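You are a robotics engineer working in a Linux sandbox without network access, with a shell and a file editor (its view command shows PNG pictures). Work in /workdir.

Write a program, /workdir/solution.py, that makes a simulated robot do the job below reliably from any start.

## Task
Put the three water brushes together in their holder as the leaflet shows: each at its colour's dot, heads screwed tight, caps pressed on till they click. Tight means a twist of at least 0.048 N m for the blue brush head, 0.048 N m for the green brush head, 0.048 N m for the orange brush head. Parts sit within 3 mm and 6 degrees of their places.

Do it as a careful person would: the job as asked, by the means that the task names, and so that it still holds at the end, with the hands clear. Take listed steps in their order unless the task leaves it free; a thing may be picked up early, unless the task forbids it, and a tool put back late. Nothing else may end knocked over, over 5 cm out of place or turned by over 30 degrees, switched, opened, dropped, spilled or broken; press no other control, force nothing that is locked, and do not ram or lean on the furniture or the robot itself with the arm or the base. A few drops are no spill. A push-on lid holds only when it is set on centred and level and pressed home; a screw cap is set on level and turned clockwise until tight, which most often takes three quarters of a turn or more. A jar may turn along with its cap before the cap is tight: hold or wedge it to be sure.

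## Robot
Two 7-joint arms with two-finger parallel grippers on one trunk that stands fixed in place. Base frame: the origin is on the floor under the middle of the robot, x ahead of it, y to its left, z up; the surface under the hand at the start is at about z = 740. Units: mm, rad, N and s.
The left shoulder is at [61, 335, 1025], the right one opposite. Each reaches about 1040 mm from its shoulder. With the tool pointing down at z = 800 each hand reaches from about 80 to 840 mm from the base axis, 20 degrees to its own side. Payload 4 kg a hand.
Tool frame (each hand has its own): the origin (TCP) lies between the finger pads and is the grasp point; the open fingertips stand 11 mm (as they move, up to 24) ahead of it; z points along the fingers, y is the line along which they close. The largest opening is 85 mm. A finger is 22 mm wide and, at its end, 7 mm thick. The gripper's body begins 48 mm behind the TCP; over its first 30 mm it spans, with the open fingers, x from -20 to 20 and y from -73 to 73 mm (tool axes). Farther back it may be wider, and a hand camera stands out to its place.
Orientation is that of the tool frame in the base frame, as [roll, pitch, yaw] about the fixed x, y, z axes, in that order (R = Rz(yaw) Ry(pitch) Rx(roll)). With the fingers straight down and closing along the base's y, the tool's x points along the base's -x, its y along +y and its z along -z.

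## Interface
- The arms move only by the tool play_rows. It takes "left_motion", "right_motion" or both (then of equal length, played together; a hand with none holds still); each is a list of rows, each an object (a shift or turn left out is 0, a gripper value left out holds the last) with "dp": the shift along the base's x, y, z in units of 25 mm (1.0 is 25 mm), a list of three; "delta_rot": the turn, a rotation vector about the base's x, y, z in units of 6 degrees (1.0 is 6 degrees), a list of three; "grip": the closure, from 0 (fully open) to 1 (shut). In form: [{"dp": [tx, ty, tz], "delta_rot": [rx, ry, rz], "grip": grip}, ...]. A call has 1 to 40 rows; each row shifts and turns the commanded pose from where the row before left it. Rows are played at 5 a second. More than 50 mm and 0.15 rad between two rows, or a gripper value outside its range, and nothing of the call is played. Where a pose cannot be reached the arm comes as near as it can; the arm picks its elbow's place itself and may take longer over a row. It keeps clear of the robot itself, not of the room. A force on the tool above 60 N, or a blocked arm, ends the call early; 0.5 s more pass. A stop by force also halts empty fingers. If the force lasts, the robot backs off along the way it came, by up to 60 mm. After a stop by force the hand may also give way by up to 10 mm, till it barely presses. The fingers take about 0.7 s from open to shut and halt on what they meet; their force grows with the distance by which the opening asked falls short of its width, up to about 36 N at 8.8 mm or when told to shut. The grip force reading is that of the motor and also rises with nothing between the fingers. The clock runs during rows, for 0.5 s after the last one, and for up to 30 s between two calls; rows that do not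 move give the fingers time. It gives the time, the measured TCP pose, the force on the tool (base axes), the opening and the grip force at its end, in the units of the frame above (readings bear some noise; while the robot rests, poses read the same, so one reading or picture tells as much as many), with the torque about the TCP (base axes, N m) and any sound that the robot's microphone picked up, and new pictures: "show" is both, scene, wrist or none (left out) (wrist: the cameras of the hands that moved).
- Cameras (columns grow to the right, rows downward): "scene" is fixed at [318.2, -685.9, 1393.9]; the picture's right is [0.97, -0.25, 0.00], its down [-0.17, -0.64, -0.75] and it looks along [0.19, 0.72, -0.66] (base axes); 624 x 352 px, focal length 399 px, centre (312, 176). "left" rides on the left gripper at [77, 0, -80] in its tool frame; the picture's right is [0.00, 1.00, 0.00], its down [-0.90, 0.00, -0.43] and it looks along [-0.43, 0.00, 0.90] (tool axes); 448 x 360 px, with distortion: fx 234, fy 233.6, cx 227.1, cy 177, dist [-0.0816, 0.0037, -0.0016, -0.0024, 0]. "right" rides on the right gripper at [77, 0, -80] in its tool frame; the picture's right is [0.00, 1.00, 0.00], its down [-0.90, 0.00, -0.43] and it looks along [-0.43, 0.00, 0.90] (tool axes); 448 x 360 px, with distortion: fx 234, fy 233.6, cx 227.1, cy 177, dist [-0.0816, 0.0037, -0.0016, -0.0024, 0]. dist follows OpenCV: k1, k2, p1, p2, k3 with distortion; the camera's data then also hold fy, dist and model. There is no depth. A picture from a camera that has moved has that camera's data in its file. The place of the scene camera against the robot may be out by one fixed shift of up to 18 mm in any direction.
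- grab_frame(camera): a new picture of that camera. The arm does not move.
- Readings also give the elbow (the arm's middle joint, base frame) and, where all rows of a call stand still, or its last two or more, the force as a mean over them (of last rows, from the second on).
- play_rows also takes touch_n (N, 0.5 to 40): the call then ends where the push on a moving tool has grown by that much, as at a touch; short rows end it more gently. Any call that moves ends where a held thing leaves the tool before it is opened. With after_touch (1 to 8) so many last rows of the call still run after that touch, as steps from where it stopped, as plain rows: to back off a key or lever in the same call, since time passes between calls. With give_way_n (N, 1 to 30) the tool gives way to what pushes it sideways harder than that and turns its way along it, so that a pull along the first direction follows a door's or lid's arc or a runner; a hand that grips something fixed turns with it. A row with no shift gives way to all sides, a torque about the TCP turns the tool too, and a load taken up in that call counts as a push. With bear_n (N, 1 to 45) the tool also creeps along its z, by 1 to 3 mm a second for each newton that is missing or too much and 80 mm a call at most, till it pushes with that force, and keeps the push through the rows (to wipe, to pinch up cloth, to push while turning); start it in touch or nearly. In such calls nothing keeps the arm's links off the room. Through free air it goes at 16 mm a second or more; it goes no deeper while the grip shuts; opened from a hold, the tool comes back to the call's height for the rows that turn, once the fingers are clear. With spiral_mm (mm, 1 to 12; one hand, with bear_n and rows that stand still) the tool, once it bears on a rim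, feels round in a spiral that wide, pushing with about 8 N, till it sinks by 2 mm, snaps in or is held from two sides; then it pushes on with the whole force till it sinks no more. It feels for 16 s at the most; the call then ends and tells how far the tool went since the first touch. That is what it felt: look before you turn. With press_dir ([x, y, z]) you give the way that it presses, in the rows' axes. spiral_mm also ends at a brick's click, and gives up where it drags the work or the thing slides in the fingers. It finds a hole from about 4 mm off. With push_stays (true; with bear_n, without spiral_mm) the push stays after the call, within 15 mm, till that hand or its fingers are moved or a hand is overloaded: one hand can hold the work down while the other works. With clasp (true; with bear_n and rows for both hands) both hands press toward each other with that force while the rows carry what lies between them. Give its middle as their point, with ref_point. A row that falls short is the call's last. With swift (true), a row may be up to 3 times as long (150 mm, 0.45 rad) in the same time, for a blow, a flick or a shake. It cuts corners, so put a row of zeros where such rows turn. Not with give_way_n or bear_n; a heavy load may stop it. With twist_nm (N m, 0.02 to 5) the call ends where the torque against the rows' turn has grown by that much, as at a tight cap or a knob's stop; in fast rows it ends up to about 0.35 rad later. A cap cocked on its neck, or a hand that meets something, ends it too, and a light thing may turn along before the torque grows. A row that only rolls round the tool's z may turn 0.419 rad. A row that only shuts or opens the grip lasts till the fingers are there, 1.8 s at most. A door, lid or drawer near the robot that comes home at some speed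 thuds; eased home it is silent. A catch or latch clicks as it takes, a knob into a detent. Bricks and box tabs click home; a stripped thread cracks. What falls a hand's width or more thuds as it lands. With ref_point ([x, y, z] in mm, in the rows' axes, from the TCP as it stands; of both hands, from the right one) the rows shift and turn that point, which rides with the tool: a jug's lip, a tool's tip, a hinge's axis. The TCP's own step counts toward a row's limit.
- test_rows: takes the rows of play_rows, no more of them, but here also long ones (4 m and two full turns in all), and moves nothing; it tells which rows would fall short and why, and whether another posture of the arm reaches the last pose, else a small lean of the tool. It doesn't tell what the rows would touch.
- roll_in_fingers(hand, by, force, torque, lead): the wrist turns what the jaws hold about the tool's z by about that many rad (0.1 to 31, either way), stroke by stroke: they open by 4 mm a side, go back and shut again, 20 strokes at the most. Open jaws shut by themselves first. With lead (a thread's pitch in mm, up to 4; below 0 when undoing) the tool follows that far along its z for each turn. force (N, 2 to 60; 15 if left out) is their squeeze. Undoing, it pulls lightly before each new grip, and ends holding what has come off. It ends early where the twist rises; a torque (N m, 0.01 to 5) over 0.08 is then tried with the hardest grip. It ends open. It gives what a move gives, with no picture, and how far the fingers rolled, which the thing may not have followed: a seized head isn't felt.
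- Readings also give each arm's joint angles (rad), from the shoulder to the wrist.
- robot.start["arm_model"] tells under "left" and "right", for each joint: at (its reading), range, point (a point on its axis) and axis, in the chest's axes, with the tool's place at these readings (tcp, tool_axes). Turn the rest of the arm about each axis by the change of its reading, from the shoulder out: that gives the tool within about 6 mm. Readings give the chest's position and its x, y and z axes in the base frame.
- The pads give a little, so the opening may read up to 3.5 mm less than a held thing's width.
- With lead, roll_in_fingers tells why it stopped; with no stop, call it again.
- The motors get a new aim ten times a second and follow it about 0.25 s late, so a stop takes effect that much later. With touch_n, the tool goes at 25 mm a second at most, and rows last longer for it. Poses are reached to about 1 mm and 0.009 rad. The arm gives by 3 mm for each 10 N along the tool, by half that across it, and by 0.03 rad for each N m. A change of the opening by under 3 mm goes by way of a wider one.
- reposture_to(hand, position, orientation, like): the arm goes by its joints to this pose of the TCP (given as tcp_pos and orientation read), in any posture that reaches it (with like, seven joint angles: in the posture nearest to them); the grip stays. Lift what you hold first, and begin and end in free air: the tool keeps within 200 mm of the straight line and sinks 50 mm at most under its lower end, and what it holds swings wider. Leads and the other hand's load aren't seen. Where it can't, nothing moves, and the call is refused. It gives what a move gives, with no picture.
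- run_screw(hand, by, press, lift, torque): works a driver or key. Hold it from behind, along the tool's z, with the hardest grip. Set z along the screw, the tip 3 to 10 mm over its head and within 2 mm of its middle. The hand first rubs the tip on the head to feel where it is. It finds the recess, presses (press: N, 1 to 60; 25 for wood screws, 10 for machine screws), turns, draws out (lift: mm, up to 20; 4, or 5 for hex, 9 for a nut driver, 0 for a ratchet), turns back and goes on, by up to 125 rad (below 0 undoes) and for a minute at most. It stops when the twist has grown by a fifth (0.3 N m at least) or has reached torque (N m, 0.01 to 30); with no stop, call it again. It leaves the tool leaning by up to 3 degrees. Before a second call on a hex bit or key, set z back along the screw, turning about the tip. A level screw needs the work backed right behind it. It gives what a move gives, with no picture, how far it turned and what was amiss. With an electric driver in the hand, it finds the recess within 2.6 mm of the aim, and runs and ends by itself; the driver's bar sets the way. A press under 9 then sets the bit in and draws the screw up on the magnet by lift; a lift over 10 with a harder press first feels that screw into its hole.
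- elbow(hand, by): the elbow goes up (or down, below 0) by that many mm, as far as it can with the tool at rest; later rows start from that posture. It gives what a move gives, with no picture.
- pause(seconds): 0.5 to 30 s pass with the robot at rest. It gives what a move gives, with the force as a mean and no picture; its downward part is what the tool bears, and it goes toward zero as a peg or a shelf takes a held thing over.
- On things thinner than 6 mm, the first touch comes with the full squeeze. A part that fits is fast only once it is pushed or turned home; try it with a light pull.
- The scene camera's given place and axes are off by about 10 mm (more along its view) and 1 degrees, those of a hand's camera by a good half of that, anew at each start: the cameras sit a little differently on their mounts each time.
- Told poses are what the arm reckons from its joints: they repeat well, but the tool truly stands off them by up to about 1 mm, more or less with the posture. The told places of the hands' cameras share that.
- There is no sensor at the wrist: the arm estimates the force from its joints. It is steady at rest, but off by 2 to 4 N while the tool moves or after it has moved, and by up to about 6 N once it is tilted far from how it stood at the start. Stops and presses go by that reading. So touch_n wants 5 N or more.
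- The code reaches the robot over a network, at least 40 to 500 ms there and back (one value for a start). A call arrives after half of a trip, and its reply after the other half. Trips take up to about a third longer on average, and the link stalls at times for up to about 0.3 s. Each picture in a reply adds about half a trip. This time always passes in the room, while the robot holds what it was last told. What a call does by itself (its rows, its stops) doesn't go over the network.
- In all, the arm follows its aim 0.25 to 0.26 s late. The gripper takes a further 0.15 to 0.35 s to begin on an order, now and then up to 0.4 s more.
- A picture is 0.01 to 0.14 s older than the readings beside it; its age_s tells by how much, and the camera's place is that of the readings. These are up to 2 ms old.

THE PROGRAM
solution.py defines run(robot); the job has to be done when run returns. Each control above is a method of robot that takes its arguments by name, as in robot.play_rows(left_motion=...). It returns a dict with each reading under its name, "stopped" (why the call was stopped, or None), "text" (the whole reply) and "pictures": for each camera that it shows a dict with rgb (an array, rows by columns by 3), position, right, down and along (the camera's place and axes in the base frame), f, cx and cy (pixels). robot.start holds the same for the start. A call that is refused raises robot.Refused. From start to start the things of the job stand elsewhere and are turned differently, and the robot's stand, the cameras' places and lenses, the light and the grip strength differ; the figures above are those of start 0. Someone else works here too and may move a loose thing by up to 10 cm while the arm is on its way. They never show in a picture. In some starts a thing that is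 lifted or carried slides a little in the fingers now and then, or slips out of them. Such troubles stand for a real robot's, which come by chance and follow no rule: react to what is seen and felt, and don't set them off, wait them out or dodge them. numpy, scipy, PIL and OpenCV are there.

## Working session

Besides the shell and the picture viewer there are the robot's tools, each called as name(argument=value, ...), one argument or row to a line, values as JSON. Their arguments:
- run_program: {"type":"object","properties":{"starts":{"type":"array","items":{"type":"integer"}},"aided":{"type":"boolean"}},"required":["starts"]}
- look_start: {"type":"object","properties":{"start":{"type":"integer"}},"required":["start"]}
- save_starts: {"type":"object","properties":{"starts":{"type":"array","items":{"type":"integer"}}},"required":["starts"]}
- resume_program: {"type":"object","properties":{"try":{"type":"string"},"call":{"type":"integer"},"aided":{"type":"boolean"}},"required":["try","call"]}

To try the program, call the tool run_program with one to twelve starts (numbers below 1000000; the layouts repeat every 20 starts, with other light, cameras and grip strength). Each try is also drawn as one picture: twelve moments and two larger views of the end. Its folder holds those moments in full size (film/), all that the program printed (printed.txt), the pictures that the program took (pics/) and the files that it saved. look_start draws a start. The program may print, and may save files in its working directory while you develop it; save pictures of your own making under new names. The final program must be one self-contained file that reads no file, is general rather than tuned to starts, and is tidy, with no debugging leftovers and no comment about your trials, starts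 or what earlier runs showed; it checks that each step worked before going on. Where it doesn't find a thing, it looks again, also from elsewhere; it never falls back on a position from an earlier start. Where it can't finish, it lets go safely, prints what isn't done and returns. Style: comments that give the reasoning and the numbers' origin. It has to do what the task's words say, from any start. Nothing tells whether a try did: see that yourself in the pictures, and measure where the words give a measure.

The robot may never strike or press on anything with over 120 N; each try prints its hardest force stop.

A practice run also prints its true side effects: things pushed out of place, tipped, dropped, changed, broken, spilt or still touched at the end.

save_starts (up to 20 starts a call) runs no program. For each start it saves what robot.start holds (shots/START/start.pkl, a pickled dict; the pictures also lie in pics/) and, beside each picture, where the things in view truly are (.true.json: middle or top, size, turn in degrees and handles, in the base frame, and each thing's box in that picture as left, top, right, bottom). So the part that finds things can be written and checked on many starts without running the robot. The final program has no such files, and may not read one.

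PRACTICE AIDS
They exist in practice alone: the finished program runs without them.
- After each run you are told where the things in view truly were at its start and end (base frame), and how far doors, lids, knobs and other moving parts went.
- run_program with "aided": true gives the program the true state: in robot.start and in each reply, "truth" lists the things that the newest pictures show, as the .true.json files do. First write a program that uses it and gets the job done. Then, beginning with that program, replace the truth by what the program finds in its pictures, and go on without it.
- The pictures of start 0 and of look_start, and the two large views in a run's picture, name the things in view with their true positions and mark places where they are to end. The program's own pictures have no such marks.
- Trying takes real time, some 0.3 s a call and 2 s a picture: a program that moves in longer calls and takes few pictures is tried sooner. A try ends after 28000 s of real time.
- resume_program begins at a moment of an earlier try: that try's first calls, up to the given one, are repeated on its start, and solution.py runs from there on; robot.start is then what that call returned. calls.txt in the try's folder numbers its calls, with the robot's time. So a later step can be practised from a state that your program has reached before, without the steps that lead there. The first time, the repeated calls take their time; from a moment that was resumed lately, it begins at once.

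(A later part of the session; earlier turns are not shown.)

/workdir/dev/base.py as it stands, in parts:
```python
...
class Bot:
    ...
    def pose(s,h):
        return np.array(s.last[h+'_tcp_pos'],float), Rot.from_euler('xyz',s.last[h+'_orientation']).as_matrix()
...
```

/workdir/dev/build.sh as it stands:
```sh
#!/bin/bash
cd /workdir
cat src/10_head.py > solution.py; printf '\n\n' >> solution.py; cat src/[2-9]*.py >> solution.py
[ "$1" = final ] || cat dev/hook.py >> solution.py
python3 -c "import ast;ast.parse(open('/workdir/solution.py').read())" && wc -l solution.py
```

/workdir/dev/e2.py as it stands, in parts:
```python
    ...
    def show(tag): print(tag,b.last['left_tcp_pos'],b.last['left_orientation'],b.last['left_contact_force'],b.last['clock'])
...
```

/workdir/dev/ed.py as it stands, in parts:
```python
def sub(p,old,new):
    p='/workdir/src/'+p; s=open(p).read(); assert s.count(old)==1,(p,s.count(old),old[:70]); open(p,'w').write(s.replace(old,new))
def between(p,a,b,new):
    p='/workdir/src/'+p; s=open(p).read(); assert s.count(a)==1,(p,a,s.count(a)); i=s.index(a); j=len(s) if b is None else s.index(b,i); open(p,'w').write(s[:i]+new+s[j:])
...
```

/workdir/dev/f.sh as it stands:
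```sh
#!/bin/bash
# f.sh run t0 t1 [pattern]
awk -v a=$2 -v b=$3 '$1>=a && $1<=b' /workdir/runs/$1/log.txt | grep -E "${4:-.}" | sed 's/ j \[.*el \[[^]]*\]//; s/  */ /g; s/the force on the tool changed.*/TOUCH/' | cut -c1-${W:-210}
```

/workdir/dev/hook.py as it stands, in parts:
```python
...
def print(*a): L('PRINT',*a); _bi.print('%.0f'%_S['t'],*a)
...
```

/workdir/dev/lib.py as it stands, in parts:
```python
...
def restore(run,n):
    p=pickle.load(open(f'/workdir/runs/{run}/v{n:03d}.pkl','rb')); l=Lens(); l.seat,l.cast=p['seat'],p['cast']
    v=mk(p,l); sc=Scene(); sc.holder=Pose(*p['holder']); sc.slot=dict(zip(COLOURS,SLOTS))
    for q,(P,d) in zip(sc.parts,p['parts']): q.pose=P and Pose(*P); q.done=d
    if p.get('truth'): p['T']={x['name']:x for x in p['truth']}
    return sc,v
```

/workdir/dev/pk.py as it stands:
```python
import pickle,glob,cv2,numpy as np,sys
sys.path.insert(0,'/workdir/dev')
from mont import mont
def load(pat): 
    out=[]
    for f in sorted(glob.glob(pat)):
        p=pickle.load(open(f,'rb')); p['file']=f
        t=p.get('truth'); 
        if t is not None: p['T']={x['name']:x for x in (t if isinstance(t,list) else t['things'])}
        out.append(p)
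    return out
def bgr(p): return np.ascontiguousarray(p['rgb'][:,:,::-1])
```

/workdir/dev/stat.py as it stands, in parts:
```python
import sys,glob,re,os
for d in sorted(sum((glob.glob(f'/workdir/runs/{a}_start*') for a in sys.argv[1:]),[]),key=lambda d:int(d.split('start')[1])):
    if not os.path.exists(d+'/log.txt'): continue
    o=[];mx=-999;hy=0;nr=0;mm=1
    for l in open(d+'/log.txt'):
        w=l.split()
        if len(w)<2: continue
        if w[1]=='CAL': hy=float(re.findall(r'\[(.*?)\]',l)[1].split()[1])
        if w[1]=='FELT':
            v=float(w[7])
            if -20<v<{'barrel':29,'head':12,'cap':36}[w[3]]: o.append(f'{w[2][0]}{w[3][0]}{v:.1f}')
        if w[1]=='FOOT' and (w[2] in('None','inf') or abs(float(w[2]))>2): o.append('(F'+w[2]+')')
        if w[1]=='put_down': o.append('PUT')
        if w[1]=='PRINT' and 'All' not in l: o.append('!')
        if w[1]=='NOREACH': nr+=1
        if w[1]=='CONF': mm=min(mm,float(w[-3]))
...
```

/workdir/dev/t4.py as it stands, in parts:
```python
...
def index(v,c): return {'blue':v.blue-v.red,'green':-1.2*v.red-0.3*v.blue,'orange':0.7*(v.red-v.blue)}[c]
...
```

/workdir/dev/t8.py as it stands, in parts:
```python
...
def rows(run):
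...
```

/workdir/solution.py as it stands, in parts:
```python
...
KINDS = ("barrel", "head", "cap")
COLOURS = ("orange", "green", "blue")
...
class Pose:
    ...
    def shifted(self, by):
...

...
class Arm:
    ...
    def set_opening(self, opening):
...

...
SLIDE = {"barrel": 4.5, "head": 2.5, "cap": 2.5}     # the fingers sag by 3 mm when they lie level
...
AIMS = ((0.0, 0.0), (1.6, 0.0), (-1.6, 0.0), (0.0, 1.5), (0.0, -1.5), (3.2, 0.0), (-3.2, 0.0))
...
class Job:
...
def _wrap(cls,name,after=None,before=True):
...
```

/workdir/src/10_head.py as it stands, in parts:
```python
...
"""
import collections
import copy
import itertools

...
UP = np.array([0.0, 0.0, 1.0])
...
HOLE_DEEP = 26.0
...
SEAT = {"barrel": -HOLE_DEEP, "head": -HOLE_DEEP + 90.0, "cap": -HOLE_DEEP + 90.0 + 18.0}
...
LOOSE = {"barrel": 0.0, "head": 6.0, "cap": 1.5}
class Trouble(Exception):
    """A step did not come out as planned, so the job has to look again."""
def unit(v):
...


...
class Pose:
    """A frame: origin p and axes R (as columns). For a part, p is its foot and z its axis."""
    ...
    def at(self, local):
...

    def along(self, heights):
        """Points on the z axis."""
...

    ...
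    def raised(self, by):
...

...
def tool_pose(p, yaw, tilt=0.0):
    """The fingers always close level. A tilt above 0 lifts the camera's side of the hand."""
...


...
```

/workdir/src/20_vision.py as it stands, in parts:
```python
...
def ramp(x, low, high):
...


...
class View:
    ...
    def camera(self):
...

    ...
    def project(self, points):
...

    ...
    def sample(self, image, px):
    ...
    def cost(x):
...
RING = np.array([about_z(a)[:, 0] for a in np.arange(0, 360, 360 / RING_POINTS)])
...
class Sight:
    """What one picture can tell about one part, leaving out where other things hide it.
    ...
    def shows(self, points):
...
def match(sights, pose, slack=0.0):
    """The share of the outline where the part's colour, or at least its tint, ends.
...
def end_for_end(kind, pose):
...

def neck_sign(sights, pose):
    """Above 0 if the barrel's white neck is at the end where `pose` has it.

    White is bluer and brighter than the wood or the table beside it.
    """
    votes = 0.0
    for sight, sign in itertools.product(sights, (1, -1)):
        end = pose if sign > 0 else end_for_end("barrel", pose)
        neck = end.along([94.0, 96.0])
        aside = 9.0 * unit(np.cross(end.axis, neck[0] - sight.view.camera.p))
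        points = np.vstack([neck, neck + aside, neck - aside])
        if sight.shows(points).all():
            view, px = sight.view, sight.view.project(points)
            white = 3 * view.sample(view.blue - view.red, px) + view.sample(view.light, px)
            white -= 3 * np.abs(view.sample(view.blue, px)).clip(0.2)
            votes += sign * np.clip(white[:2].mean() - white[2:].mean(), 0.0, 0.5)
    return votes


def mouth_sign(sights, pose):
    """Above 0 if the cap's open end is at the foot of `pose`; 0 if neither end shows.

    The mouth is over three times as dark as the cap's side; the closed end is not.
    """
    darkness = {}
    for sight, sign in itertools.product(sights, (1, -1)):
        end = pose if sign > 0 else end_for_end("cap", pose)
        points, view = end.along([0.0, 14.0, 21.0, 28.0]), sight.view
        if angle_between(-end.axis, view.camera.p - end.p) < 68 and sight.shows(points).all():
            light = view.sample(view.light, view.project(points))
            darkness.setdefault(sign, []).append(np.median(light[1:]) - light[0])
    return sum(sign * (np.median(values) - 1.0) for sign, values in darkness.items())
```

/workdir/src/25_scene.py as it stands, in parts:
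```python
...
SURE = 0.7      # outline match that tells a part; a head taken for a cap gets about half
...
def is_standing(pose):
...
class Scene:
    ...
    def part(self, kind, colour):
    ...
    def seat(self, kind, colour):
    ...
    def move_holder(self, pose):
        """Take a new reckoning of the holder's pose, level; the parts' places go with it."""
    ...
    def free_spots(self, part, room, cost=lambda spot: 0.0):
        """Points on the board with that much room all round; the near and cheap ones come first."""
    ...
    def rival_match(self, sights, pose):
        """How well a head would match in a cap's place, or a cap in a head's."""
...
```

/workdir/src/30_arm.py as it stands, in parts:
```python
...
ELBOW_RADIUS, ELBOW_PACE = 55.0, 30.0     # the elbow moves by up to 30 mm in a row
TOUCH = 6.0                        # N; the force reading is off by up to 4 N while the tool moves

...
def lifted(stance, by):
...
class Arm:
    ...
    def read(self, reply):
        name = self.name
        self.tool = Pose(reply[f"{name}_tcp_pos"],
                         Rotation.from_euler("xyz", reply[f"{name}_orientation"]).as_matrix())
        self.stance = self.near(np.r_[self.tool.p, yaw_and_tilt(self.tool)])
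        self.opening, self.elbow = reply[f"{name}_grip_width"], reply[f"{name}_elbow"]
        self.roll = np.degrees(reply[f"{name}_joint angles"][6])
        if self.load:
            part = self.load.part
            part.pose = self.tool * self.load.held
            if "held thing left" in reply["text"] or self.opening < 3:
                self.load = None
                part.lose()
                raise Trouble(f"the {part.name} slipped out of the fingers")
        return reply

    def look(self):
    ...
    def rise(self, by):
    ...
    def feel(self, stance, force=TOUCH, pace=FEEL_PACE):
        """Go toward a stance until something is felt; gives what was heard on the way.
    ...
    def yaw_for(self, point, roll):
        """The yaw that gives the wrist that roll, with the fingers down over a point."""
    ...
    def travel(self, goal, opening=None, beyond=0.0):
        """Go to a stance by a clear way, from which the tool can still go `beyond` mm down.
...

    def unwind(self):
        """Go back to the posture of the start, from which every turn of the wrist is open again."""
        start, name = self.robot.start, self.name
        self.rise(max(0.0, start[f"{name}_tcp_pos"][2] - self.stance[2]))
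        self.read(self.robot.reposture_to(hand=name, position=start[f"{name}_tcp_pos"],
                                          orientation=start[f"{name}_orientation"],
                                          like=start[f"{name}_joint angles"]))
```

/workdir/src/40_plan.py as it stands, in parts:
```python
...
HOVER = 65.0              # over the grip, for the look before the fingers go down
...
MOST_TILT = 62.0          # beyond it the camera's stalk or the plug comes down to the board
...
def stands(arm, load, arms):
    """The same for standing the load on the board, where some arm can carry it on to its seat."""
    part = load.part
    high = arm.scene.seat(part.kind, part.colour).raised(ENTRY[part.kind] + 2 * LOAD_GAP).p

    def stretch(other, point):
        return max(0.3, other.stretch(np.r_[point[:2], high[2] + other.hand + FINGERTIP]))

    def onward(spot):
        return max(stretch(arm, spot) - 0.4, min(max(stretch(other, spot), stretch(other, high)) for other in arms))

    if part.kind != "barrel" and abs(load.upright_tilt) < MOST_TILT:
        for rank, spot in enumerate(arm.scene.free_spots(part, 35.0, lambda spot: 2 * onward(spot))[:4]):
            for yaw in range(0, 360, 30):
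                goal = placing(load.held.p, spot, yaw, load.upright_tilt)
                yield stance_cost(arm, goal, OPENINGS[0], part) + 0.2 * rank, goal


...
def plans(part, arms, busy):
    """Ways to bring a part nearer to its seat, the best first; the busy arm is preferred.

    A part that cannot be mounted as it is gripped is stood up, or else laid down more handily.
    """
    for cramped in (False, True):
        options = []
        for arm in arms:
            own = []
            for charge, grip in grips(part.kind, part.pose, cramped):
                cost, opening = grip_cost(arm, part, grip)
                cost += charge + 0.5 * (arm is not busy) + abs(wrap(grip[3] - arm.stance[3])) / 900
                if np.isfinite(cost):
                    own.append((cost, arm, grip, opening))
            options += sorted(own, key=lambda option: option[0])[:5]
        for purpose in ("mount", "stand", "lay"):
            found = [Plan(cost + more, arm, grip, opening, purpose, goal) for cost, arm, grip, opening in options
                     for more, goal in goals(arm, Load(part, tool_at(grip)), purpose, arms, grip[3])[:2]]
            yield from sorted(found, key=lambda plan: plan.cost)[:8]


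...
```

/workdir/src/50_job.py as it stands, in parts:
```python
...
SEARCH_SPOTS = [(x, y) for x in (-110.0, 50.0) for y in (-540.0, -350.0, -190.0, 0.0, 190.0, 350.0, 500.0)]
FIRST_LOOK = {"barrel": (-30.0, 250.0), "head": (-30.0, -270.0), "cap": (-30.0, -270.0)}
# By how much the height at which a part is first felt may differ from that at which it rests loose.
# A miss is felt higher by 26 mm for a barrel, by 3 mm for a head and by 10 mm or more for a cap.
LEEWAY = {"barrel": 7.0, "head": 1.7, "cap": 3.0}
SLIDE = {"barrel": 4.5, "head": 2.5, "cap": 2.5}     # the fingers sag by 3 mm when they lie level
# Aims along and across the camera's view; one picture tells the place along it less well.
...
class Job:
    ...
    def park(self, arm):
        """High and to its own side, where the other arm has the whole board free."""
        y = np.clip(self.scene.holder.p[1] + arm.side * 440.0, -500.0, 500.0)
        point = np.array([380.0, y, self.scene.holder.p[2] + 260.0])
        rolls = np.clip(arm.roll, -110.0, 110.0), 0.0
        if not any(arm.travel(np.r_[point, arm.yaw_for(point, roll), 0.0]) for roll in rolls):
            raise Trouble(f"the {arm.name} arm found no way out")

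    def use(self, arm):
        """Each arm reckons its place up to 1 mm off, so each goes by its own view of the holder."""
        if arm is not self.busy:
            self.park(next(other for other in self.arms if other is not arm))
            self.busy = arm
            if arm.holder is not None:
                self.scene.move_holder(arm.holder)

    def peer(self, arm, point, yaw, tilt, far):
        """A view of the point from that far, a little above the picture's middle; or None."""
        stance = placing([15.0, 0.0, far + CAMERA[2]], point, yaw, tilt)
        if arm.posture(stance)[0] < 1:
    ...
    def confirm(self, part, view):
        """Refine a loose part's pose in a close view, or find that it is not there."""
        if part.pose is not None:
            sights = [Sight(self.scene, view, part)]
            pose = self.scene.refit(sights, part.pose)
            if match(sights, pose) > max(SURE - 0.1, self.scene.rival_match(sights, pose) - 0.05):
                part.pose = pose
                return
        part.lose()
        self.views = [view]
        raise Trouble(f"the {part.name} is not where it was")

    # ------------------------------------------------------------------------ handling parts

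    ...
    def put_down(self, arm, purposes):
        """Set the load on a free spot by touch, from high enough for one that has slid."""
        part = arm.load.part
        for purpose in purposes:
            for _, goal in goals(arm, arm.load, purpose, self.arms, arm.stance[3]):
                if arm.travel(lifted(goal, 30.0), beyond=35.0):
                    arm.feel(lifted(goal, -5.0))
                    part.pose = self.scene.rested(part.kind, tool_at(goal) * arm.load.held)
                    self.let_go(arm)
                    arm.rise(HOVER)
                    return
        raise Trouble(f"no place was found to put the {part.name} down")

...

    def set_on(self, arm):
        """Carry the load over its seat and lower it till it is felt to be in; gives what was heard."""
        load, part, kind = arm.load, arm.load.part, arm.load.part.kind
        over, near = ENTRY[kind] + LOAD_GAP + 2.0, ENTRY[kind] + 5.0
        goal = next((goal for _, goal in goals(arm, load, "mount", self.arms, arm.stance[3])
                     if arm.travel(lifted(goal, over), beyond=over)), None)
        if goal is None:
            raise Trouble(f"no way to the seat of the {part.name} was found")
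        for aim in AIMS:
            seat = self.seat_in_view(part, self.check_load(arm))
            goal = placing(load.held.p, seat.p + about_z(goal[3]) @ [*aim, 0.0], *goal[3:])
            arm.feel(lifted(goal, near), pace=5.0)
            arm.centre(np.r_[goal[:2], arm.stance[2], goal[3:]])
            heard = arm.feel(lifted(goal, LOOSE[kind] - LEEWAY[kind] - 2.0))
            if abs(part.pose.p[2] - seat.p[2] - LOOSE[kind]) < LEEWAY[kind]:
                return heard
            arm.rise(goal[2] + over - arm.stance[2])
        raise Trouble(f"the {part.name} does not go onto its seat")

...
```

```bash
cd /workdir; cat dev/ed.py; cat > /tmp/e.py <<'E'
exec(open('/workdir/dev/ed.py').read())
between(V,'def neck_sign','def mouth_sign','''def neck_sign(sights, pose):
    """Above 0 if the barrel's white neck is at the end where `pose` has it; 0 if it does not show.

    The neck's log(B/R) is 0.13 or more above that of the wood beside it; the shadow at a foot
    gives up to 0.06. What is bluer than white counts as white.
    """
    votes = 0.0
    for sight, sign in itertools.product(sights, (1, -1)):
        end = pose if sign > 0 else end_for_end("barrel", pose)
        neck, view = end.along([96.0, 98.0]), sight.view
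        aside = unit(np.cross(end.axis, neck[0] - view.camera.p))
        points = np.vstack([neck + mm * aside for mm in (-2.0, 0.0, 2.0, -10.0, 10.0)])
        if sight.shows(points).all():
            white = view.sample(view.blue - view.red, view.project(points)).clip(max=0.03)
            votes += sign * ramp(np.sort(white[:6])[3:].mean() - white[6:].mean(), 0.06, 0.13)
    return votes


''')
sub(J,'''            if match(sights, pose) > max(SURE - 0.1, self.scene.rival_match(sights, pose) - 0.05):
                part.pose = pose
                return
''','''            if match(sights, pose) > max(SURE - 0.1, self.scene.rival_match(sights, pose) - 0.05):
                part.pose = pose
                if (part.kind == "barrel" and not is_standing(pose) and neck_sign(sights, pose) < -0.5
                        or part.kind == "cap" and is_standing(pose) and mouth_sign(sights, pose) < 0):
                    part.pose = end_for_end(part.kind, pose)
                    raise Trouble(f"the {part.name} is the other way round")
                return
''')
sub(A,'''        self.roll = np.degrees(reply[f"{name}_joint angles"][6])
''','''        self.joints = np.degrees(reply[f"{name}_joint angles"])
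        self.roll = self.joints[6]
''')
s=open(A).read(); i=s.index('    def unwind(self):')
open(A,'w').write(s[:i]+'''    def is_wound(self):
        """Bent the other way at shoulder or wrist, or twisted, the arm runs into its joints' limits."""
        return self.joints[[1, 5]].min() < -15 or np.abs(self.joints[[0, 2, 4]]).max() > 150

    def unwind(self):
        """Take the natural posture, high over the table, from which every turn is open again."""
        self.rise(max(0.0, self.shoulder[2] + 50.0 - self.stance[2]))
        for point in (self.shoulder + [400.0, -self.side * 80.0, 50.0], self.tool.p):
            angles = Rotation.from_matrix(tool_pose(point, self.yaw_for(point, 0.0)).R).as_euler("xyz")
            with contextlib.suppress(self.robot.Refused):
                self.read(self.robot.reposture_to(hand=self.name, position=point.tolist(),
                                                  orientation=angles.tolist(), like=NATURAL_JOINTS))
                return
''')
sub(H,'import collections\n','import collections\nimport contextlib\n')
sub(A,'''TOUCH = 6.0 ''','''NATURAL_JOINTS = [0.0, 0.35, 0.0, 1.5, 0.0, 1.3, 0.0]     # rad: elbow up, fingers down, nothing twisted
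TOUCH = 6.0 ''')
sub(J,'''        y = np.clip(self.scene.holder.p[1] + arm.side * 440.0, -500.0, 500.0)
''','''        y = np.clip(self.scene.holder.p[1] + PARKING[arm.name], -500.0, 500.0)
''')
sub(J,'''for roll in rolls):
            raise Trouble(f"the {arm.name} arm found no way out")''','''for roll in rolls):
            arm.unwind()
            raise Trouble(f"the {arm.name} arm found no way out")''')
sub(J,'''                self.scene.move_holder(arm.holder)

''','''                self.scene.move_holder(arm.holder)
        if arm.is_wound():
            arm.unwind()

''')
sub(J,'''FIRST_LOOK = ''','''PARKING = {"left": 440.0, "right": -540.0}     # from the holder: past the board, but short of the wall
FIRST_LOOK = ''')
sub(P,'''            yield from sorted(found, key=lambda plan: plan.cost)[:8]
''','''            found.sort(key=lambda plan: plan.cost)
            yield from sorted((plan for arm in arms for plan in [p for p in found if p.arm is arm][:4]),
                              key=lambda plan: plan.cost)
''')
sub(P,'''    if part.kind != "barrel" and abs(load.upright_tilt) < MOST_TILT:
        for rank, spot in enumerate(arm.scene.free_spots(part, 35.0, lambda spot: 2 * onward(spot))[:4]):
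''','''    def cost(spot):                      # nothing is gained by standing it where it stands already
        return 2 * onward(spot) + (part.pose.lean < 5 and np.linalg.norm(spot - part.pose.p) < 60)

    if part.kind != "barrel" and abs(load.upright_tilt) < MOST_TILT:
        for rank, spot in enumerate(arm.scene.free_spots(part, 35.0, cost)[:4]):
''')
sub(J,'''                if arm.travel(lifted(goal, 30.0), beyond=35.0):
''','''                if arm.travel(lifted(goal, HOVER), beyond=HOVER + 5.0):
''')
sub(J,'''            if abs(part.pose.p[2] - seat.p[2] - LOOSE[kind]) < LEEWAY[kind]:
                return heard
''','''            if (abs(part.pose.p[2] - seat.p[2] - LOOSE[kind]) < LEEWAY[kind]
                    or kind == "cap" and heard or kind == "head" and self.has_caught(arm, seat)):
                part.pose = seat.raised(LOOSE[kind])
                return heard
''')
sub(J,'''    def set_on(self, arm):''','''    def has_caught(self, arm, seat):
        """Whether a head that seemed to miss is on the thread after all, having slid in the fingers.

        It is lifted by less than the hole is deep. If it has caught, the barrel comes along and
        shows its colour where its white neck stood; both are then set back.
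        """
        touch = arm.stance
        arm.rise(HOLE_DEEP - 6.0)
        view, neck = arm.look(), seat.at(8.0 * UP + 2.0 * RING)
        caught = view.sample(view.maps[arm.load.part.colour], view.project(neck)).mean() > 0.6
        if caught:
            arm.feel(lifted(touch, -3.0))
        return caught

    def set_on(self, arm):''')
sub(J,'"cap": 3.0}\nSLIDE','"cap": 4.5}\nSLIDE')
E
python3 /tmp/e.py; dev/build.sh
cat > dev/t14.py <<'E'
exec(open('/workdir/dev/lib.py').read())
import re
R={}
for run in sorted(glob.glob('/workdir/runs/01[0-2]_*')):
    L=open(run+'/log.txt').read()
    for n,c,x,y,z in re.findall(r'LOOK (\d+) load (\w+) head.*\n.*FOOT.*\n.*SEAT \w+ head \[ *([-\d.]+) +([-\d.]+) +([-\d.]+)',L):
        sc,v=restore(os.path.basename(run),int(n)); seat=Pose([float(x),float(y),float(z)])
        f=lambda h,d=0:v.sample(v.maps[c],v.project(seat.at(h*UP+2*RING+d))).mean()
        R.setdefault(c,[]).append((f(8),max(f(8,2.0*u) for u in RING[::3]),f(-18),f(-24),min(f(-20,1.5*u) for u in RING[::3])))
for c,a in R.items(): print(c,len(a),'max',np.max(a,0),'min',np.min(a,0),np.percentile(a,20,axis=0))
E
python3 dev/t14.py
```

```text
def sub(p,old,new):
    p='/workdir/src/'+p; s=open(p).read(); assert s.count(old)==1,(p,s.count(old),old[:70]); open(p,'w').write(s.replace(old,new))
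def between(p,a,b,new):
    p='/workdir/src/'+p; s=open(p).read(); assert s.count(a)==1,(p,a,s.count(a)); i=s.index(a); j=len(s) if b is None else s.index(b,i); open(p,'w').write(s[:i]+new+s[j:])
H,V,S,A,P,J='10_head.py','20_vision.py','25_scene.py','30_arm.py','40_plan.py','50_job.py'
1795 solution.py
orange 22 max [0. 0. 1. 1. 1.] min [0.   0.   1.   1.   0.99] [0. 0. 1. 1. 1.]
green 18 max [0.   0.01 1.   1.   1.  ] min [0. 0. 1. 1. 1.] [0. 0. 1. 1. 1.]
blue 17 max [0.   0.01 1.   1.   1.  ] min [0. 0. 1. 1. 1.] [0. 0. 1. 1. 1.]Traceback (most recent call last):
  File "/tmp/e.py", line 36, in <module>
    s=open(A).read(); i=s.index('    def unwind(self):')
      ~~~~^^^
FileNotFoundError: [Errno 2] No such file or directory: '30_arm.py'
```

```bash
cd /workdir; python3 - <<'E'
s=open('/tmp/e.py').read()
i=s.index("s=open(A).read()")
rest=s[i:].replace("s=open(A).read(); i=s.index('    def unwind(self):')\nopen(A,'w').write(s[:i]+","between(A,'    def unwind(self):',None,")
exec("exec(open('/workdir/dev/ed.py').read())\n"+rest)
E
dev/build.sh; grep -n "is_wound\|has_caught\|PARKING" src/*.py; cat > dev/t13.py <<'E'
exec(open('/workdir/dev/lib.py').read())
res=[]
for run,n,c,kind,d,p,R in pickle.load(open('/workdir/dev/ends.pkl','rb')):
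    if kind!='barrel': continue
    sc,v=restore(run,n); s=Sight(sc,v,sc.part(kind,c)); P=Pose(p,R)
    res.append((run,n,c,round(d),round(float(neck_sign([s],P)),2)))
print([r for r in res if r[4]<0]); print([r for r in res if r[1] in(6,7) and r[4]<.9])
E
python3 dev/t13.py
```

```text
1828 solution.py
src/30_arm.py:261:    def is_wound(self):
src/50_job.py:11:PARKING = {"left": 440.0, "right": -540.0}     # from the holder: past the board, but short of the wall
src/50_job.py:52:        y = np.clip(self.scene.holder.p[1] + PARKING[arm.name], -500.0, 500.0)
src/50_job.py:66:        if arm.is_wound():
src/50_job.py:261:    def has_caught(self, arm, seat):
src/50_job.py:290:                    or kind == "cap" and heard or kind == "head" and self.has_caught(arm, seat)):
[]
[('010_start10', 7, 'blue', 226, 0.0), ('011_start10', 7, 'blue', 225, 0.0), ('011_start17', 7, 'orange', 302, 0.0), ('011_start4', 7, 'blue', 224, 0.0), ('011_start8', 7, 'blue', 229, 0.0), ('012_start21', 7, 'blue', 220, 0.0), ('012_start25', 7, 'blue', 225, 0.0), ('012_start31', 7, 'blue', 231, 0.0)]
```

run_program(
  starts=[28,37,21,6],
  aided=true,
)

```text
start 28: the program ran to its end; ended at 740 s after 358 calls; force stops 0; side effects: none; picture: runs/013_start28/film.png
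truly, at the start (base frame, mm): blue brush barrel middle [465.0, 160.0, 764.0], turned -90.0 degrees; green brush barrel middle [465.0, 230.0, 764.0], turned -90.0 degrees; orange brush barrel middle [465.0, 90.0, 764.0], turned -90.0 degrees; blue brush head middle [354.0, -375.0, 784.0], turned -142.0 degrees; blue brush cap middle [483.0, -344.0, 779.0], turned 21.0 degrees; green brush head middle [427.0, -144.0, 784.0], turned -154.0 degrees; green brush cap middle [560.0, -380.0, 779.0], turned -105.0 degrees; orange brush head middle [379.0, -273.0, 784.0], turned -9.0 degrees; orange brush cap middle [487.0, -229.0, 779.0], turned -179.0 degrees; brush holder middle [485.0, -80.0, 775.0], turned -90.0 degrees; drawing board middle [460.0, -80.0, 757.0], turned -90.0 degrees; blue painting shirt middle [750.0, -441.0, 778.0], its own corners (two of the hem, then the upper outer ends) [[728.0, -471.0, 745.0], [738.0, -413.0, 745.0], [718.0, -346.0, 745.0], [794.0, -491.0, 745.0]], the middle of its top edge [755.0, -406.0, 804.0], 18% lying open; washing basket middle [745.0, -430.0, 770.0], turned -90.0 degrees; water brush leaflet middle [755.0, -80.0, 873.0], turned -90.0 degrees
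truly, at the end (base frame, mm): blue brush barrel middle [486.0, -19.0, 815.0], turned -91.0 degrees; green brush barrel middle [486.0, -79.0, 815.0], turned -90.0 degrees; orange brush barrel middle [486.0, -139.0, 815.0], turned -91.0 degrees; blue brush head middle [486.0, -19.0, 882.0], turned -91.0 degrees; blue brush cap middle [486.0, -19.0, 895.0], turned 17.0 degrees; green brush head middle [486.0, -79.0, 882.0], turned 117.0 degrees; green brush cap middle [486.0, -79.0, 895.0], turned -109.0 degrees; orange brush head middle [486.0, -139.0, 882.0], turned -13.0 degrees; orange brush cap middle [486.0, -139.0, 895.0], turned 171.0 degrees; brush holder middle [486.0, -80.0, 775.0], turned -90.0 degrees; drawing board middle [460.0, -80.0, 757.0], turned -90.0 degrees; water brush leaflet middle [755.0, -80.0, 873.0], turned -90.0 degrees
740 All three brushes are put together.

start 37: the program ran to its end; ended at 897 s after 460 calls; force stops 0; side effects: none; picture: runs/013_start37/film.png
truly, at the start (base frame, mm): blue brush barrel middle [514.0, 360.0, 764.0], turned -90.0 degrees; green brush barrel middle [514.0, 430.0, 764.0], turned -90.0 degrees; orange brush barrel middle [514.0, 290.0, 764.0], turned -90.0 degrees; blue brush head middle [467.0, -221.0, 784.0], turned -132.0 degrees; blue brush cap middle [603.0, -98.0, 779.0], turned 54.0 degrees; green brush head middle [368.0, -79.0, 784.0], turned -87.0 degrees; green brush cap middle [540.0, -191.0, 779.0], turned 46.0 degrees; orange brush head middle [498.0, -153.0, 784.0], turned 38.0 degrees; orange brush cap middle [521.0, 9.0, 779.0], turned -17.0 degrees; brush holder middle [535.0, 120.0, 775.0], turned -90.0 degrees; drawing board middle [510.0,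 120.0, 757.0], turned -90.0 degrees
truly, at the end (base frame, mm): blue brush barrel middle [536.0, 180.0, 815.0], turned -91.0 degrees; green brush barrel middle [535.0, 121.0, 815.0], turned -90.0 degrees; orange brush barrel middle [535.0, 60.0, 815.0], turned -90.0 degrees; blue brush head middle [536.0, 180.0, 882.0], turned -135.0 degrees; blue brush cap middle [536.0, 180.0, 895.0], turned 86.0 degrees; green brush head middle [535.0, 121.0, 882.0], turned -165.0 degrees; green brush cap middle [535.0, 121.0, 895.0], turned 36.0 degrees; orange brush head middle [535.0, 60.0, 882.0], turned 131.0 degrees; orange brush cap middle [535.0, 60.0, 895.0], turned -19.0 degrees; brush holder middle [535.0, 121.0, 775.0], turned -90.0 degrees; drawing board middle [510.0, 120.0, 757.0], turned -90.0 degrees; water brush leaflet middle [819.0, 117.0, 873.0], turned -92.0 degrees
81 Trying again: no way to the seat of the orange barrel was found.
438 Trying again: the green head has slid in the fingers.
897 All three brushes are put together.

start 21: the program ran to its end; ended at 700 s after 339 calls; force stops 0; side effects: none; picture: runs/013_start21/film.png
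truly, at the start (base frame, mm): blue brush barrel middle [464.0, 160.0, 764.0], turned -90.0 degrees; green brush barrel middle [464.0, 230.0, 764.0], turned -90.0 degrees; orange brush barrel middle [464.0, 90.0, 764.0], turned -90.0 degrees; blue brush head middle [370.0, -367.0, 784.0], turned -143.0 degrees; blue brush cap middle [463.0, -329.0, 779.0], turned 23.0 degrees; green brush head middle [343.0, -194.0, 784.0], turned -151.0 degrees; green brush cap middle [400.0, -398.0, 779.0], turned 79.0 degrees; orange brush head middle [351.0, -298.0, 784.0], turned 131.0 degrees; orange brush cap middle [510.0, -280.0, 779.0], turned 14.0 degrees; brush holder middle [485.0, -80.0, 775.0], turned -90.0 degrees; water brush leaflet middle [755.0, -80.0, 873.0], turned -90.0 degrees; drawing board middle [460.0, -80.0, 757.0], turned -90.0 degrees; yellow painting shirt middle [739.0, 281.0, 778.0], its own corners (two of the hem, then the upper outer ends) [[762.0, 311.0, 745.0], [752.0, 253.0, 745.0], [772.0, 187.0, 745.0], [696.0, 332.0, 745.0]], the middle of its top edge [735.0, 246.0, 804.0], 17% lying open; washing basket middle [745.0, 270.0, 770.0], turned -90.0 degrees
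truly, at the end (base frame, mm): blue brush barrel middle [486.0, -19.0, 815.0], turned -91.0 degrees; green brush barrel middle [486.0, -79.0, 815.0], turned -90.0 degrees; orange brush barrel middle [486.0, -140.0, 815.0], turned -91.0 degrees; blue brush head middle [486.0, -19.0, 882.0], turned -78.0 degrees; blue brush cap middle [486.0, -19.0, 895.0], turned 22.0 degrees; green brush head middle [486.0, -79.0, 882.0], turned -146.0 degrees; green brush cap middle [486.0, -79.0, 895.0], turned 74.0 degrees; orange brush head middle [486.0, -140.0, 882.0], turned -167.0 degrees; orange brush cap middle [486.0, -140.0, 895.0], turned 14.0 degrees; brush holder middle [485.0, -79.0, 775.0], turned -90.0 degrees; drawing board middle [460.0, -80.0, 757.0], turned -90.0 degrees; water brush leaflet middle [755.0, -80.0, 873.0], turned -90.0 degrees
700 All three brushes are put together.

start 6: the program ran to its end; ended at 741 s after 318 calls; force stops 0; side effects: none; picture: runs/013_start6/film.png
truly, at the start (base frame, mm): blue brush barrel middle [465.0, 210.0, 764.0], turned -90.0 degrees; green brush barrel middle [465.0, 280.0, 764.0], turned -90.0 degrees; orange brush barrel middle [465.0, 140.0, 764.0], turned -90.0 degrees; blue brush head middle [371.0, -326.0, 784.0], turned 177.0 degrees; blue brush cap middle [515.0, -270.0, 779.0], turned -90.0 degrees; green brush head middle [367.0, -178.0, 784.0], turned -90.0 degrees; green brush cap middle [489.0, -437.0, 761.0], turned 141.0 degrees; orange brush head middle [470.0, -276.0, 784.0], turned 41.0 degrees; orange brush cap middle [559.0, -199.0, 779.0], turned -45.0 degrees; brush holder middle [485.0, -30.0, 775.0], turned -90.0 degrees; water brush leaflet middle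 [748.0, -28.0, 873.0], turned -90.0 degrees; drawing board middle [460.0, -30.0, 757.0], turned -90.0 degrees; yellow painting shirt middle [740.0, 331.0, 778.0], its own corners (two of the hem, then the upper outer ends) [[762.0, 361.0, 745.0], [752.0, 303.0, 745.0], [772.0, 236.0, 745.0], [696.0, 381.0, 745.0]], the middle of its top edge [735.0, 296.0, 804.0], 17% lying open
truly, at the end (base frame, mm): blue brush barrel middle [486.0, 31.0, 815.0], turned -91.0 degrees; green brush barrel middle [486.0, -29.0, 815.0], turned -91.0 degrees; orange brush barrel middle [485.0, -89.0, 815.0], turned -91.0 degrees; blue brush head middle [486.0, 31.0, 882.0], turned -176.0 degrees; blue brush cap middle [486.0, 31.0, 895.0], turned -83.0 degrees; green brush head middle [486.0, -29.0, 882.0], turned -85.0 degrees; green brush cap middle [486.0, -29.0, 895.0], turned 139.0 degrees; orange brush head middle [485.0, -89.0, 882.0], turned 55.0 degrees; orange brush cap middle [485.0, -89.0, 895.0], turned -46.0 degrees; brush holder middle [485.0, -30.0, 775.0], turned -90.0 degrees; drawing board middle [460.0, -30.0, 757.0], turned -90.0 degrees; water brush leaflet middle [748.0, -28.0, 873.0], turned -90.0 degrees
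741 All three brushes are put together.
```

```bash
cd /workdir; python3 dev/stat.py 013 | cut -c1-420; W=200 dev/f.sh 013_start37 56 125 "take|mount|NOREACH|PRINT|put_down|FELT|unwind" | head -24; echo; W=170 dev/f.sh 013_start37 425 500 "LOOK.*load|FOOT|FELT|PRINT|put_down|take|CONF"; echo; W=150 dev/f.sh 013_start28 190 240 "LOOK|FOOT|FELT|PRINT|screw"
```

```text
013_start6 (F2.08) ob2.5 (F2.33) gb2.1 bb1.7 oh5.6 gh5.9 bh5.5 oc0.1 gc-0.0 bc1.1 | elbow 411 x0 noreach 0 minconf 0.85
013_start21 ob1.1 gb0.9 bb0.9 oh6.2 gh5.8 bh5.6 oc0.4 gc1.2 bc1.1 | elbow 433 x0 noreach 0 minconf 0.86
013_start28 ob0.7 gb0.4 bb0.2 oh5.9 PUT gh6.0 bh5.7 oc-0.1 gc1.1 bc-0.2 | elbow 406 x0 noreach 0 minconf 0.73
013_start37 ! PUT ob-1.4 ob1.2 gb1.2 PUT bb0.6 bb1.9 oh6.0 (F2.72) ! PUT gh6.2 bh5.7 oc1.1 gc0.8 PUT bc0.2 | elbow 434 x0 noreach 49 minconf 0.8
 67.0 NOREACH [[ 379.8 499.9 1051.2 258.7 0.1],[529.4 289. 851.8 360.6 40. ],[529.4 289. 851.8 360.6 40. ],[529.4 289. 786.8 360.6 40. ],[529.4 289. 941. 360.6 40. ],[512.8 59.9 941. -0.1 -50. ],[512.
 67.0 NOREACH [[ 379.8 499.9 1051.2 258.7 0.1],[529.4 289. 851.8 360.6 40. ],[529.4 289. 851.8 360.6 40. ],[529.4 289. 786.8 360.6 40. ],[529.4 289. 941. 360.6 40. ],[512.8 59.9 941. 359.9 -50. ],[512
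 67.0 take Plan(1.74 left [529.4 289. 786.8 0.6 40. ] 30.0 mount [512.8 59.9 833.3 -0.1 -50. ]) orange barrel 
 80.8 mount left 
 80.8 NOREACH [[530. 290.1 941. 360.3 39.9],[511.4 59.8 941. -0.2 -50.1],[511.4 59.8 885.4 -0.2 -50.1],[511.4 59.8 829.4 -0.2 -50.1]]
 80.8 NOREACH [[530. 290.1 941. 360.3 39.9],[511.4 59.8 941. 359.8 -50.1],[511.4 59.8 885.4 359.8 -50.1],[511.4 59.8 829.4 359.8 -50.1]]
 80.8 PRINT Trying again: no way to the seat of the orange barrel was found.
 80.8 put_down left [stand,lay] 
 90.8 FELT orange barrel foot over seat -1.4 
 93.7 NOREACH [[483.1 290.2 852.1 390. 39.8],[487.7 292.7 847.8 390. 50. ],[487.7 292.7 847.8 390. 50. ],[487.7 292.7 782.8 390. 50. ],[487.7 292.7 941. 390. 50. ],[515.6 59.8 941. -0.2 -40. ],[515.6 
 93.7 NOREACH [[483.1 290.2 852.1 390. 39.8],[487.7 292.7 847.8 390. 50. ],[487.7 292.7 847.8 390. 50. ],[487.7 292.7 782.8 390. 50. ],[487.7 292.7 941. 390. 50. ],[515.6 59.8 941. 359.8 -40. ],[515.6
 93.7 NOREACH [[483.1 290.2 852.1 390. 39.8],[487.7 292.7 847.8 30. 50. ],[487.7 292.7 847.8 30. 50. ],[487.7 292.7 782.8 30. 50. ],[487.7 292.7 941. 30. 50. ],[ 515.6 59.8 941. -360.2 -40. ],[ 515.6 
 93.7 NOREACH [[483.1 290.2 852.1 390. 39.8],[487.7 292.7 847.8 30. 50. ],[487.7 292.7 847.8 30. 50. ],[487.7 292.7 782.8 30. 50. ],[487.7 292.7 941. 30. 50. ],[515.6 59.8 941. -0.2 -40. ],[515.6 59.8
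 93.7 take Plan(0.98 left [480. 288.3 785.2 30. 30. ] 30.0 mount [513.1 59.8 826.4 -0.2 -60. ]) orange barrel 
 108.5 mount left 

 426.4 CONF green head ([368.0, -79.0, 783.0], 0, 0.0) ([368.0, -79.0, 784.0], -87.0, 0, 758.0) m 0.94 r 0.50
 437.7 LOOK 37 load green head ([534.1, 119.7, 919.9], 0, 0.1) true ([534.0, 119.0, 919.0], -90.0, 0, 893.0)
 437.7 FOOT 2.72
 437.7 PRINT Trying again: the green head has slid in the fingers.
 437.7 put_down left [stand,lay] 
 451.4 FELT green head foot over seat -95.4 
 454.3 take Plan(0.76 left [465.1 120. 786. 45. 0. ] 30.0 mount [535.1 119.8 884. 96.8 0. ]) green head 
 456.7 CONF green head ([466.2, 118.6, 783.0], 0, 0.0) ([466.0, 119.0, 784.0], 144.0, 0, 758.0) m 0.88 r 0.50
 461.6 CONF green head ([466.1, 118.9, 783.0], 0, 0.0) ([466.0, 119.0, 784.0], 144.0, 0, 758.0) m 0.88 r 0.49
 469.1 LOOK 40 load green head ([535.1, 119.7, 920.2], 0, 0.3) true ([535.0, 119.0, 921.0], -164.0, 1, 895.0)
 469.1 FOOT 0.66
 471.6 FELT green head foot over seat 14.0 
 480.2 FELT green head foot over seat 6.2 

 196.3 LOOK 28
 205.4 LOOK 29
 217.2 LOOK 30 load orange head ([486.0, -138.9, 920.1], 0, 0.1) true ([486.0, -140.0, 922.0], -13.0, 0, 896.0)
 217.2 FOOT -0.65
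 219.6 FELT orange head foot over seat 13.1 
 227.9 FELT orange head foot over seat 5.9 
 227.9 screw right 
```

```bash
cd /workdir; cat > dev/inject.py <<'E'

# ============================ dev: injected faults
_I={'rng':None,'drop':set(),'carry':False,'bias':set(),'miss':set()}
_run0=run
def run(robot):
    rng=_I['rng']=np.random.default_rng(int(abs(robot.start['left_tcp_pos'][0])*10))
    _I['drop']={f'{COLOURS[rng.integers(3)]} {k}' for k in KINDS}
    rest=[c for c in COLOURS if f'{c} head' not in _I['drop']]
    _I['bias']={rest[0]+' head'}; _I['miss']={rest[1]+' head'}
    _bi.print('INJECT',_I['drop'],_I['bias'],_I['miss'])
    _run0(robot)
_set_on=Job.set_on
def _so(self,arm):
    global AIMS
    name=arm.load.part.name; aims,slide=AIMS,SLIDE['head']
    if name in _I['bias']:
        _I['bias'].discard(name); arm.load.held=arm.load.held.shifted(np.array([0,0,-3.5])); SLIDE['head']=np.inf; L('INJECT bias')
    if name in _I['miss']:
        _I['miss'].discard(name); AIMS=((0.0,3.2),)+AIMS; L('INJECT miss')
    _I['carry']=name in _I['drop']
    try: return _set_on(self,arm)
    finally: AIMS=aims; SLIDE['head']=slide; _I['carry']=False
Job.set_on=_so
_pw=Arm.play_off_the_wall
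def _p(self,rows):
    if _I['carry'] and self.load:
        _I['carry']=False; _I['drop'].discard(self.load.part.name)
        k=max(1,int(len(rows)*_I['rng'].uniform(0.05,0.7)))
        _pw(self,rows[:k]); L('INJECT drop',self.load.part.name,self.stance)
        self.robot.play_rows(**{self.name+'_motion':[{'grip':0.6}]})
        self.set_opening(0.0)
        return
    return _pw(self,rows)
Arm.play_off_the_wall=_p
_wrap(Job,'has_caught',lambda j,r,*a:L('CAUGHT',r),False)
E
dev/build.sh; cat dev/inject.py >> solution.py; python3 -c "import ast;ast.parse(open('/workdir/solution.py').read())"
```

```text
1828 solution.py
```

run_program(
  starts=[12,16,19,35],
  aided=true,
)

```text
start 12: the program ran to its end; ended at 847 s after 433 calls; force stops 0; side effects: none; picture: runs/014_start12/film.png
truly, at the start (base frame, mm): blue brush barrel middle [514.0, 310.0, 764.0], turned -90.0 degrees; green brush barrel middle [514.0, 380.0, 764.0], turned -90.0 degrees; orange brush barrel middle [514.0, 240.0, 764.0], turned -90.0 degrees; blue brush head middle [474.0, -214.0, 784.0], turned -84.0 degrees; blue brush cap middle [598.0, -142.0, 779.0], turned 146.0 degrees; green brush head middle [421.0, -93.0, 784.0], turned 69.0 degrees; green brush cap middle [626.0, -296.0, 779.0], turned 117.0 degrees; orange brush head middle [478.0, -133.0, 784.0], turned -14.0 degrees; orange brush cap middle [579.0, -113.0, 779.0], turned -95.0 degrees; brush holder middle [535.0, 70.0, 775.0], turned -90.0 degrees; drawing board middle [510.0, 70.0, 757.0], turned -90.0 degrees
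truly, at the end (base frame, mm): blue brush barrel middle [536.0, 131.0, 815.0], turned -90.0 degrees; green brush barrel middle [536.0, 71.0, 815.0], turned -91.0 degrees; orange brush barrel middle [535.0, 11.0, 815.0], turned -90.0 degrees; blue brush head middle [536.0, 131.0, 882.0], turned -79.0 degrees; blue brush cap middle [536.0, 131.0, 895.0], turned 154.0 degrees; green brush head middle [536.0, 71.0, 882.0], turned 92.0 degrees; green brush cap middle [536.0, 71.0, 895.0], turned 54.0 degrees; orange brush head middle [535.0, 11.0, 882.0], turned 0.0 degrees; orange brush cap middle [535.0, 11.0, 895.0], turned -102.0 degrees; brush holder middle [535.0, 71.0, 775.0], turned -90.0 degrees; drawing board middle [510.0, 70.0, 757.0], turned -90.0 degrees; water brush leaflet middle [810.0, 68.0, 873.0], turned -91.0 degrees
INJECT {'green head', 'green cap', 'blue barrel'} {'orange head'} {'blue head'}
181 Trying again: the blue barrel slipped out of the fingers.
404 Trying again: the green head slipped out of the fingers.
746 Trying again: the green cap slipped out of the fingers.
847 All three brushes are put together.

start 16: the program ran to its end; ended at 814 s after 442 calls; force stops 0; side effects: none; picture: runs/014_start16/film.png
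truly, at the start (base frame, mm): blue brush barrel middle [515.0, 310.0, 764.0], turned -90.0 degrees; green brush barrel middle [515.0, 380.0, 764.0], turned -90.0 degrees; orange brush barrel middle [515.0, 240.0, 764.0], turned -90.0 degrees; blue brush head middle [455.0, -281.0, 784.0], turned -23.0 degrees; blue brush cap middle [545.0, -113.0, 779.0], turned -31.0 degrees; green brush head middle [478.0, -74.0, 784.0], turned -175.0 degrees; green brush cap middle [595.0, -210.0, 779.0], turned 77.0 degrees; orange brush head middle [485.0, -121.0, 784.0], turned 69.0 degrees; orange brush cap middle [606.0, -72.0, 779.0], turned -64.0 degrees; brush holder middle [535.0, 70.0, 775.0], turned -90.0 degrees; drawing board middle [510.0, 70.0, 757.0], turned -90.0 degrees
truly, at the end (base frame, mm): blue brush barrel middle [536.0, 131.0, 815.0], turned -90.0 degrees; green brush barrel middle [536.0, 71.0, 815.0], turned -91.0 degrees; orange brush barrel middle [535.0, 10.0, 815.0], turned -91.0 degrees; blue brush head middle [536.0, 131.0, 882.0], turned 43.0 degrees; blue brush cap middle [536.0, 131.0, 895.0], turned -26.0 degrees; green brush head middle [536.0, 71.0, 882.0], turned -171.0 degrees; green brush cap middle [536.0, 71.0, 895.0], turned 78.0 degrees; orange brush head middle [535.0, 10.0, 882.0], turned 129.0 degrees; orange brush cap middle [535.0, 10.0, 895.0], turned -62.0 degrees; brush holder middle [535.0, 70.0, 775.0], turned -90.0 degrees; drawing board middle [510.0, 70.0, 757.0], turned -90.0 degrees; water brush leaflet middle [802.0, 65.0, 873.0], turned -89.0 degrees
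INJECT {'orange head', 'green cap', 'green barrel'} {'green head'} {'blue head'}
134 Trying again: the green barrel slipped out of the fingers.
249 Trying again: the orange head slipped out of the fingers.
718 Trying again: the green cap slipped out of the fingers.
814 All three brushes are put together.

start 19: the program ran to its end; ended at 936 s after 470 calls; force stops 0; side effects: none; picture: runs/014_start19/film.png
truly, at the start (base frame, mm): blue brush barrel middle [515.0, 160.0, 764.0], turned -90.0 degrees; green brush barrel middle [515.0, 230.0, 764.0], turned -90.0 degrees; orange brush barrel middle [515.0, 90.0, 764.0], turned -90.0 degrees; blue brush head middle [385.0, -352.0, 784.0], turned 77.0 degrees; blue brush cap middle [603.0, -257.0, 779.0], turned 133.0 degrees; green brush head middle [405.0, -188.0, 784.0], turned 60.0 degrees; green brush cap middle [552.0, -439.0, 779.0], turned -69.0 degrees; orange brush head middle [409.0, -280.0, 784.0], turned 135.0 degrees; orange brush cap middle [525.0, -237.0, 779.0], turned 47.0 degrees; brush holder middle [535.0, -80.0, 775.0], turned -90.0 degrees; drawing board middle [510.0, -80.0, 757.0], turned -90.0 degrees; blue painting shirt middle [800.0, -441.0, 778.0], its own corners (two of the hem, then the upper outer ends) [[778.0, -471.0, 745.0], [788.0, -413.0, 745.0], [768.0, -346.0, 745.0], [844.0, -491.0, 745.0]], the middle of its top edge [805.0, -406.0, 804.0], 18% lying open; yellow painting shirt middle [790.0, 281.0, 778.0], its own corners (two of the hem, then the upper outer ends) [[812.0, 311.0, 745.0], [802.0, 253.0, 745.0], [822.0, 186.0, 745.0], [746.0, 331.0, 745.0]], the middle of its top edge [785.0, 246.0, 804.0], 17% lying open; washing basket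 middle [795.0, -430.0, 770.0], turned -90.0 degrees; water brush leaflet middle [805.0, -80.0, 873.0], turned -90.0 degrees; washing basket middle [795.0, 270.0, 770.0], turned -90.0 degrees
truly, at the end (base frame, mm): blue brush barrel middle [536.0, -20.0, 815.0], turned 90.0 degrees; green brush barrel middle [535.0, -80.0, 815.0], turned -91.0 degrees; orange brush barrel middle [535.0, -140.0, 815.0], turned -91.0 degrees; blue brush head middle [536.0, -20.0, 882.0], turned 77.0 degrees; blue brush cap middle [536.0, -20.0, 895.0], turned 143.0 degrees; green brush head middle [535.0, -80.0, 882.0], turned 153.0 degrees; green brush cap middle [535.0, -80.0, 895.0], turned -72.0 degrees; orange brush head middle [535.0, -140.0, 882.0], turned 126.0 degrees; orange brush cap middle [535.0, -140.0, 895.0], turned 53.0 degrees; brush holder middle [535.0, -80.0, 775.0], turned -90.0 degrees; drawing board middle [510.0, -80.0, 757.0], turned -90.0 degrees; water brush leaflet middle [805.0, -80.0, 873.0], turned -90.0 degrees
INJECT {'green head', 'blue cap', 'blue barrel'} {'orange head'} {'blue head'}
207 Trying again: the blue barrel slipped out of the fingers.
309 Trying again: the left arm was stopped on its way.
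312 Trying again: the left arm was stopped on its way.
483 Trying again: the green head slipped out of the fingers.
879 Trying again: the blue cap slipped out of the fingers.
936 All three brushes are put together.

start 35: the program ran to its end; ended at 1127 s after 633 calls; force stops 0; side effects: none; picture: runs/014_start35/film.png
truly, at the start (base frame, mm): blue brush barrel middle [564.0, 160.0, 764.0], turned -90.0 degrees; green brush barrel middle [564.0, 230.0, 764.0], turned -90.0 degrees; orange brush barrel middle [564.0, 90.0, 764.0], turned -90.0 degrees; blue brush head middle [536.0, -449.0, 784.0], turned -113.0 degrees; blue brush cap middle [688.0, -362.0, 779.0], turned -62.0 degrees; green brush head middle [525.0, -221.0, 784.0], turned 39.0 degrees; green brush cap middle [697.0, -404.0, 779.0], turned 56.0 degrees; orange brush head middle [483.0, -353.0, 784.0], turned 160.0 degrees; orange brush cap middle [673.0, -207.0, 779.0], turned 177.0 degrees; brush holder middle [585.0, -80.0, 775.0], turned -90.0 degrees; drawing board middle [560.0, -80.0, 757.0], turned -90.0 degrees
truly, at the end (base frame, mm): blue brush barrel middle [585.0, -19.0, 815.0], turned -90.0 degrees; green brush barrel middle [585.0, -79.0, 815.0], turned -90.0 degrees; orange brush barrel middle [585.0, -139.0, 815.0], turned -91.0 degrees; blue brush head middle [585.0, -19.0, 882.0], turned -9.0 degrees; blue brush cap middle [585.0, -19.0, 895.0], turned -70.0 degrees; green brush head middle [585.0, -79.0, 882.0], turned 46.0 degrees; green brush cap middle [585.0, -79.0, 895.0], turned 62.0 degrees; orange brush head middle [585.0, -139.0, 882.0], turned -124.0 degrees; orange brush cap middle [585.0, -139.0, 895.0], turned -172.0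 degrees; brush holder middle [585.0, -80.0, 775.0], turned -90.0 degrees; drawing board middle [560.0, -80.0, 757.0], turned -90.0 degrees; water brush leaflet middle [879.0, -75.0, 873.0], turned -90.0 degrees
INJECT {'orange barrel', 'blue head', 'orange cap'} {'orange head'} {'green head'}
134 Trying again: the orange barrel slipped out of the fingers.
152 Trying again: the orange barrel is the other way round.
640 Trying again: the blue head slipped out of the fingers.
813 Trying again: the orange cap slipped out of the fingers.
918 Trying again: the blue cap slipped out of the fingers.
1077 Trying again: the blue cap slipped out of the fingers.
1126 All three brushes are put together.
```

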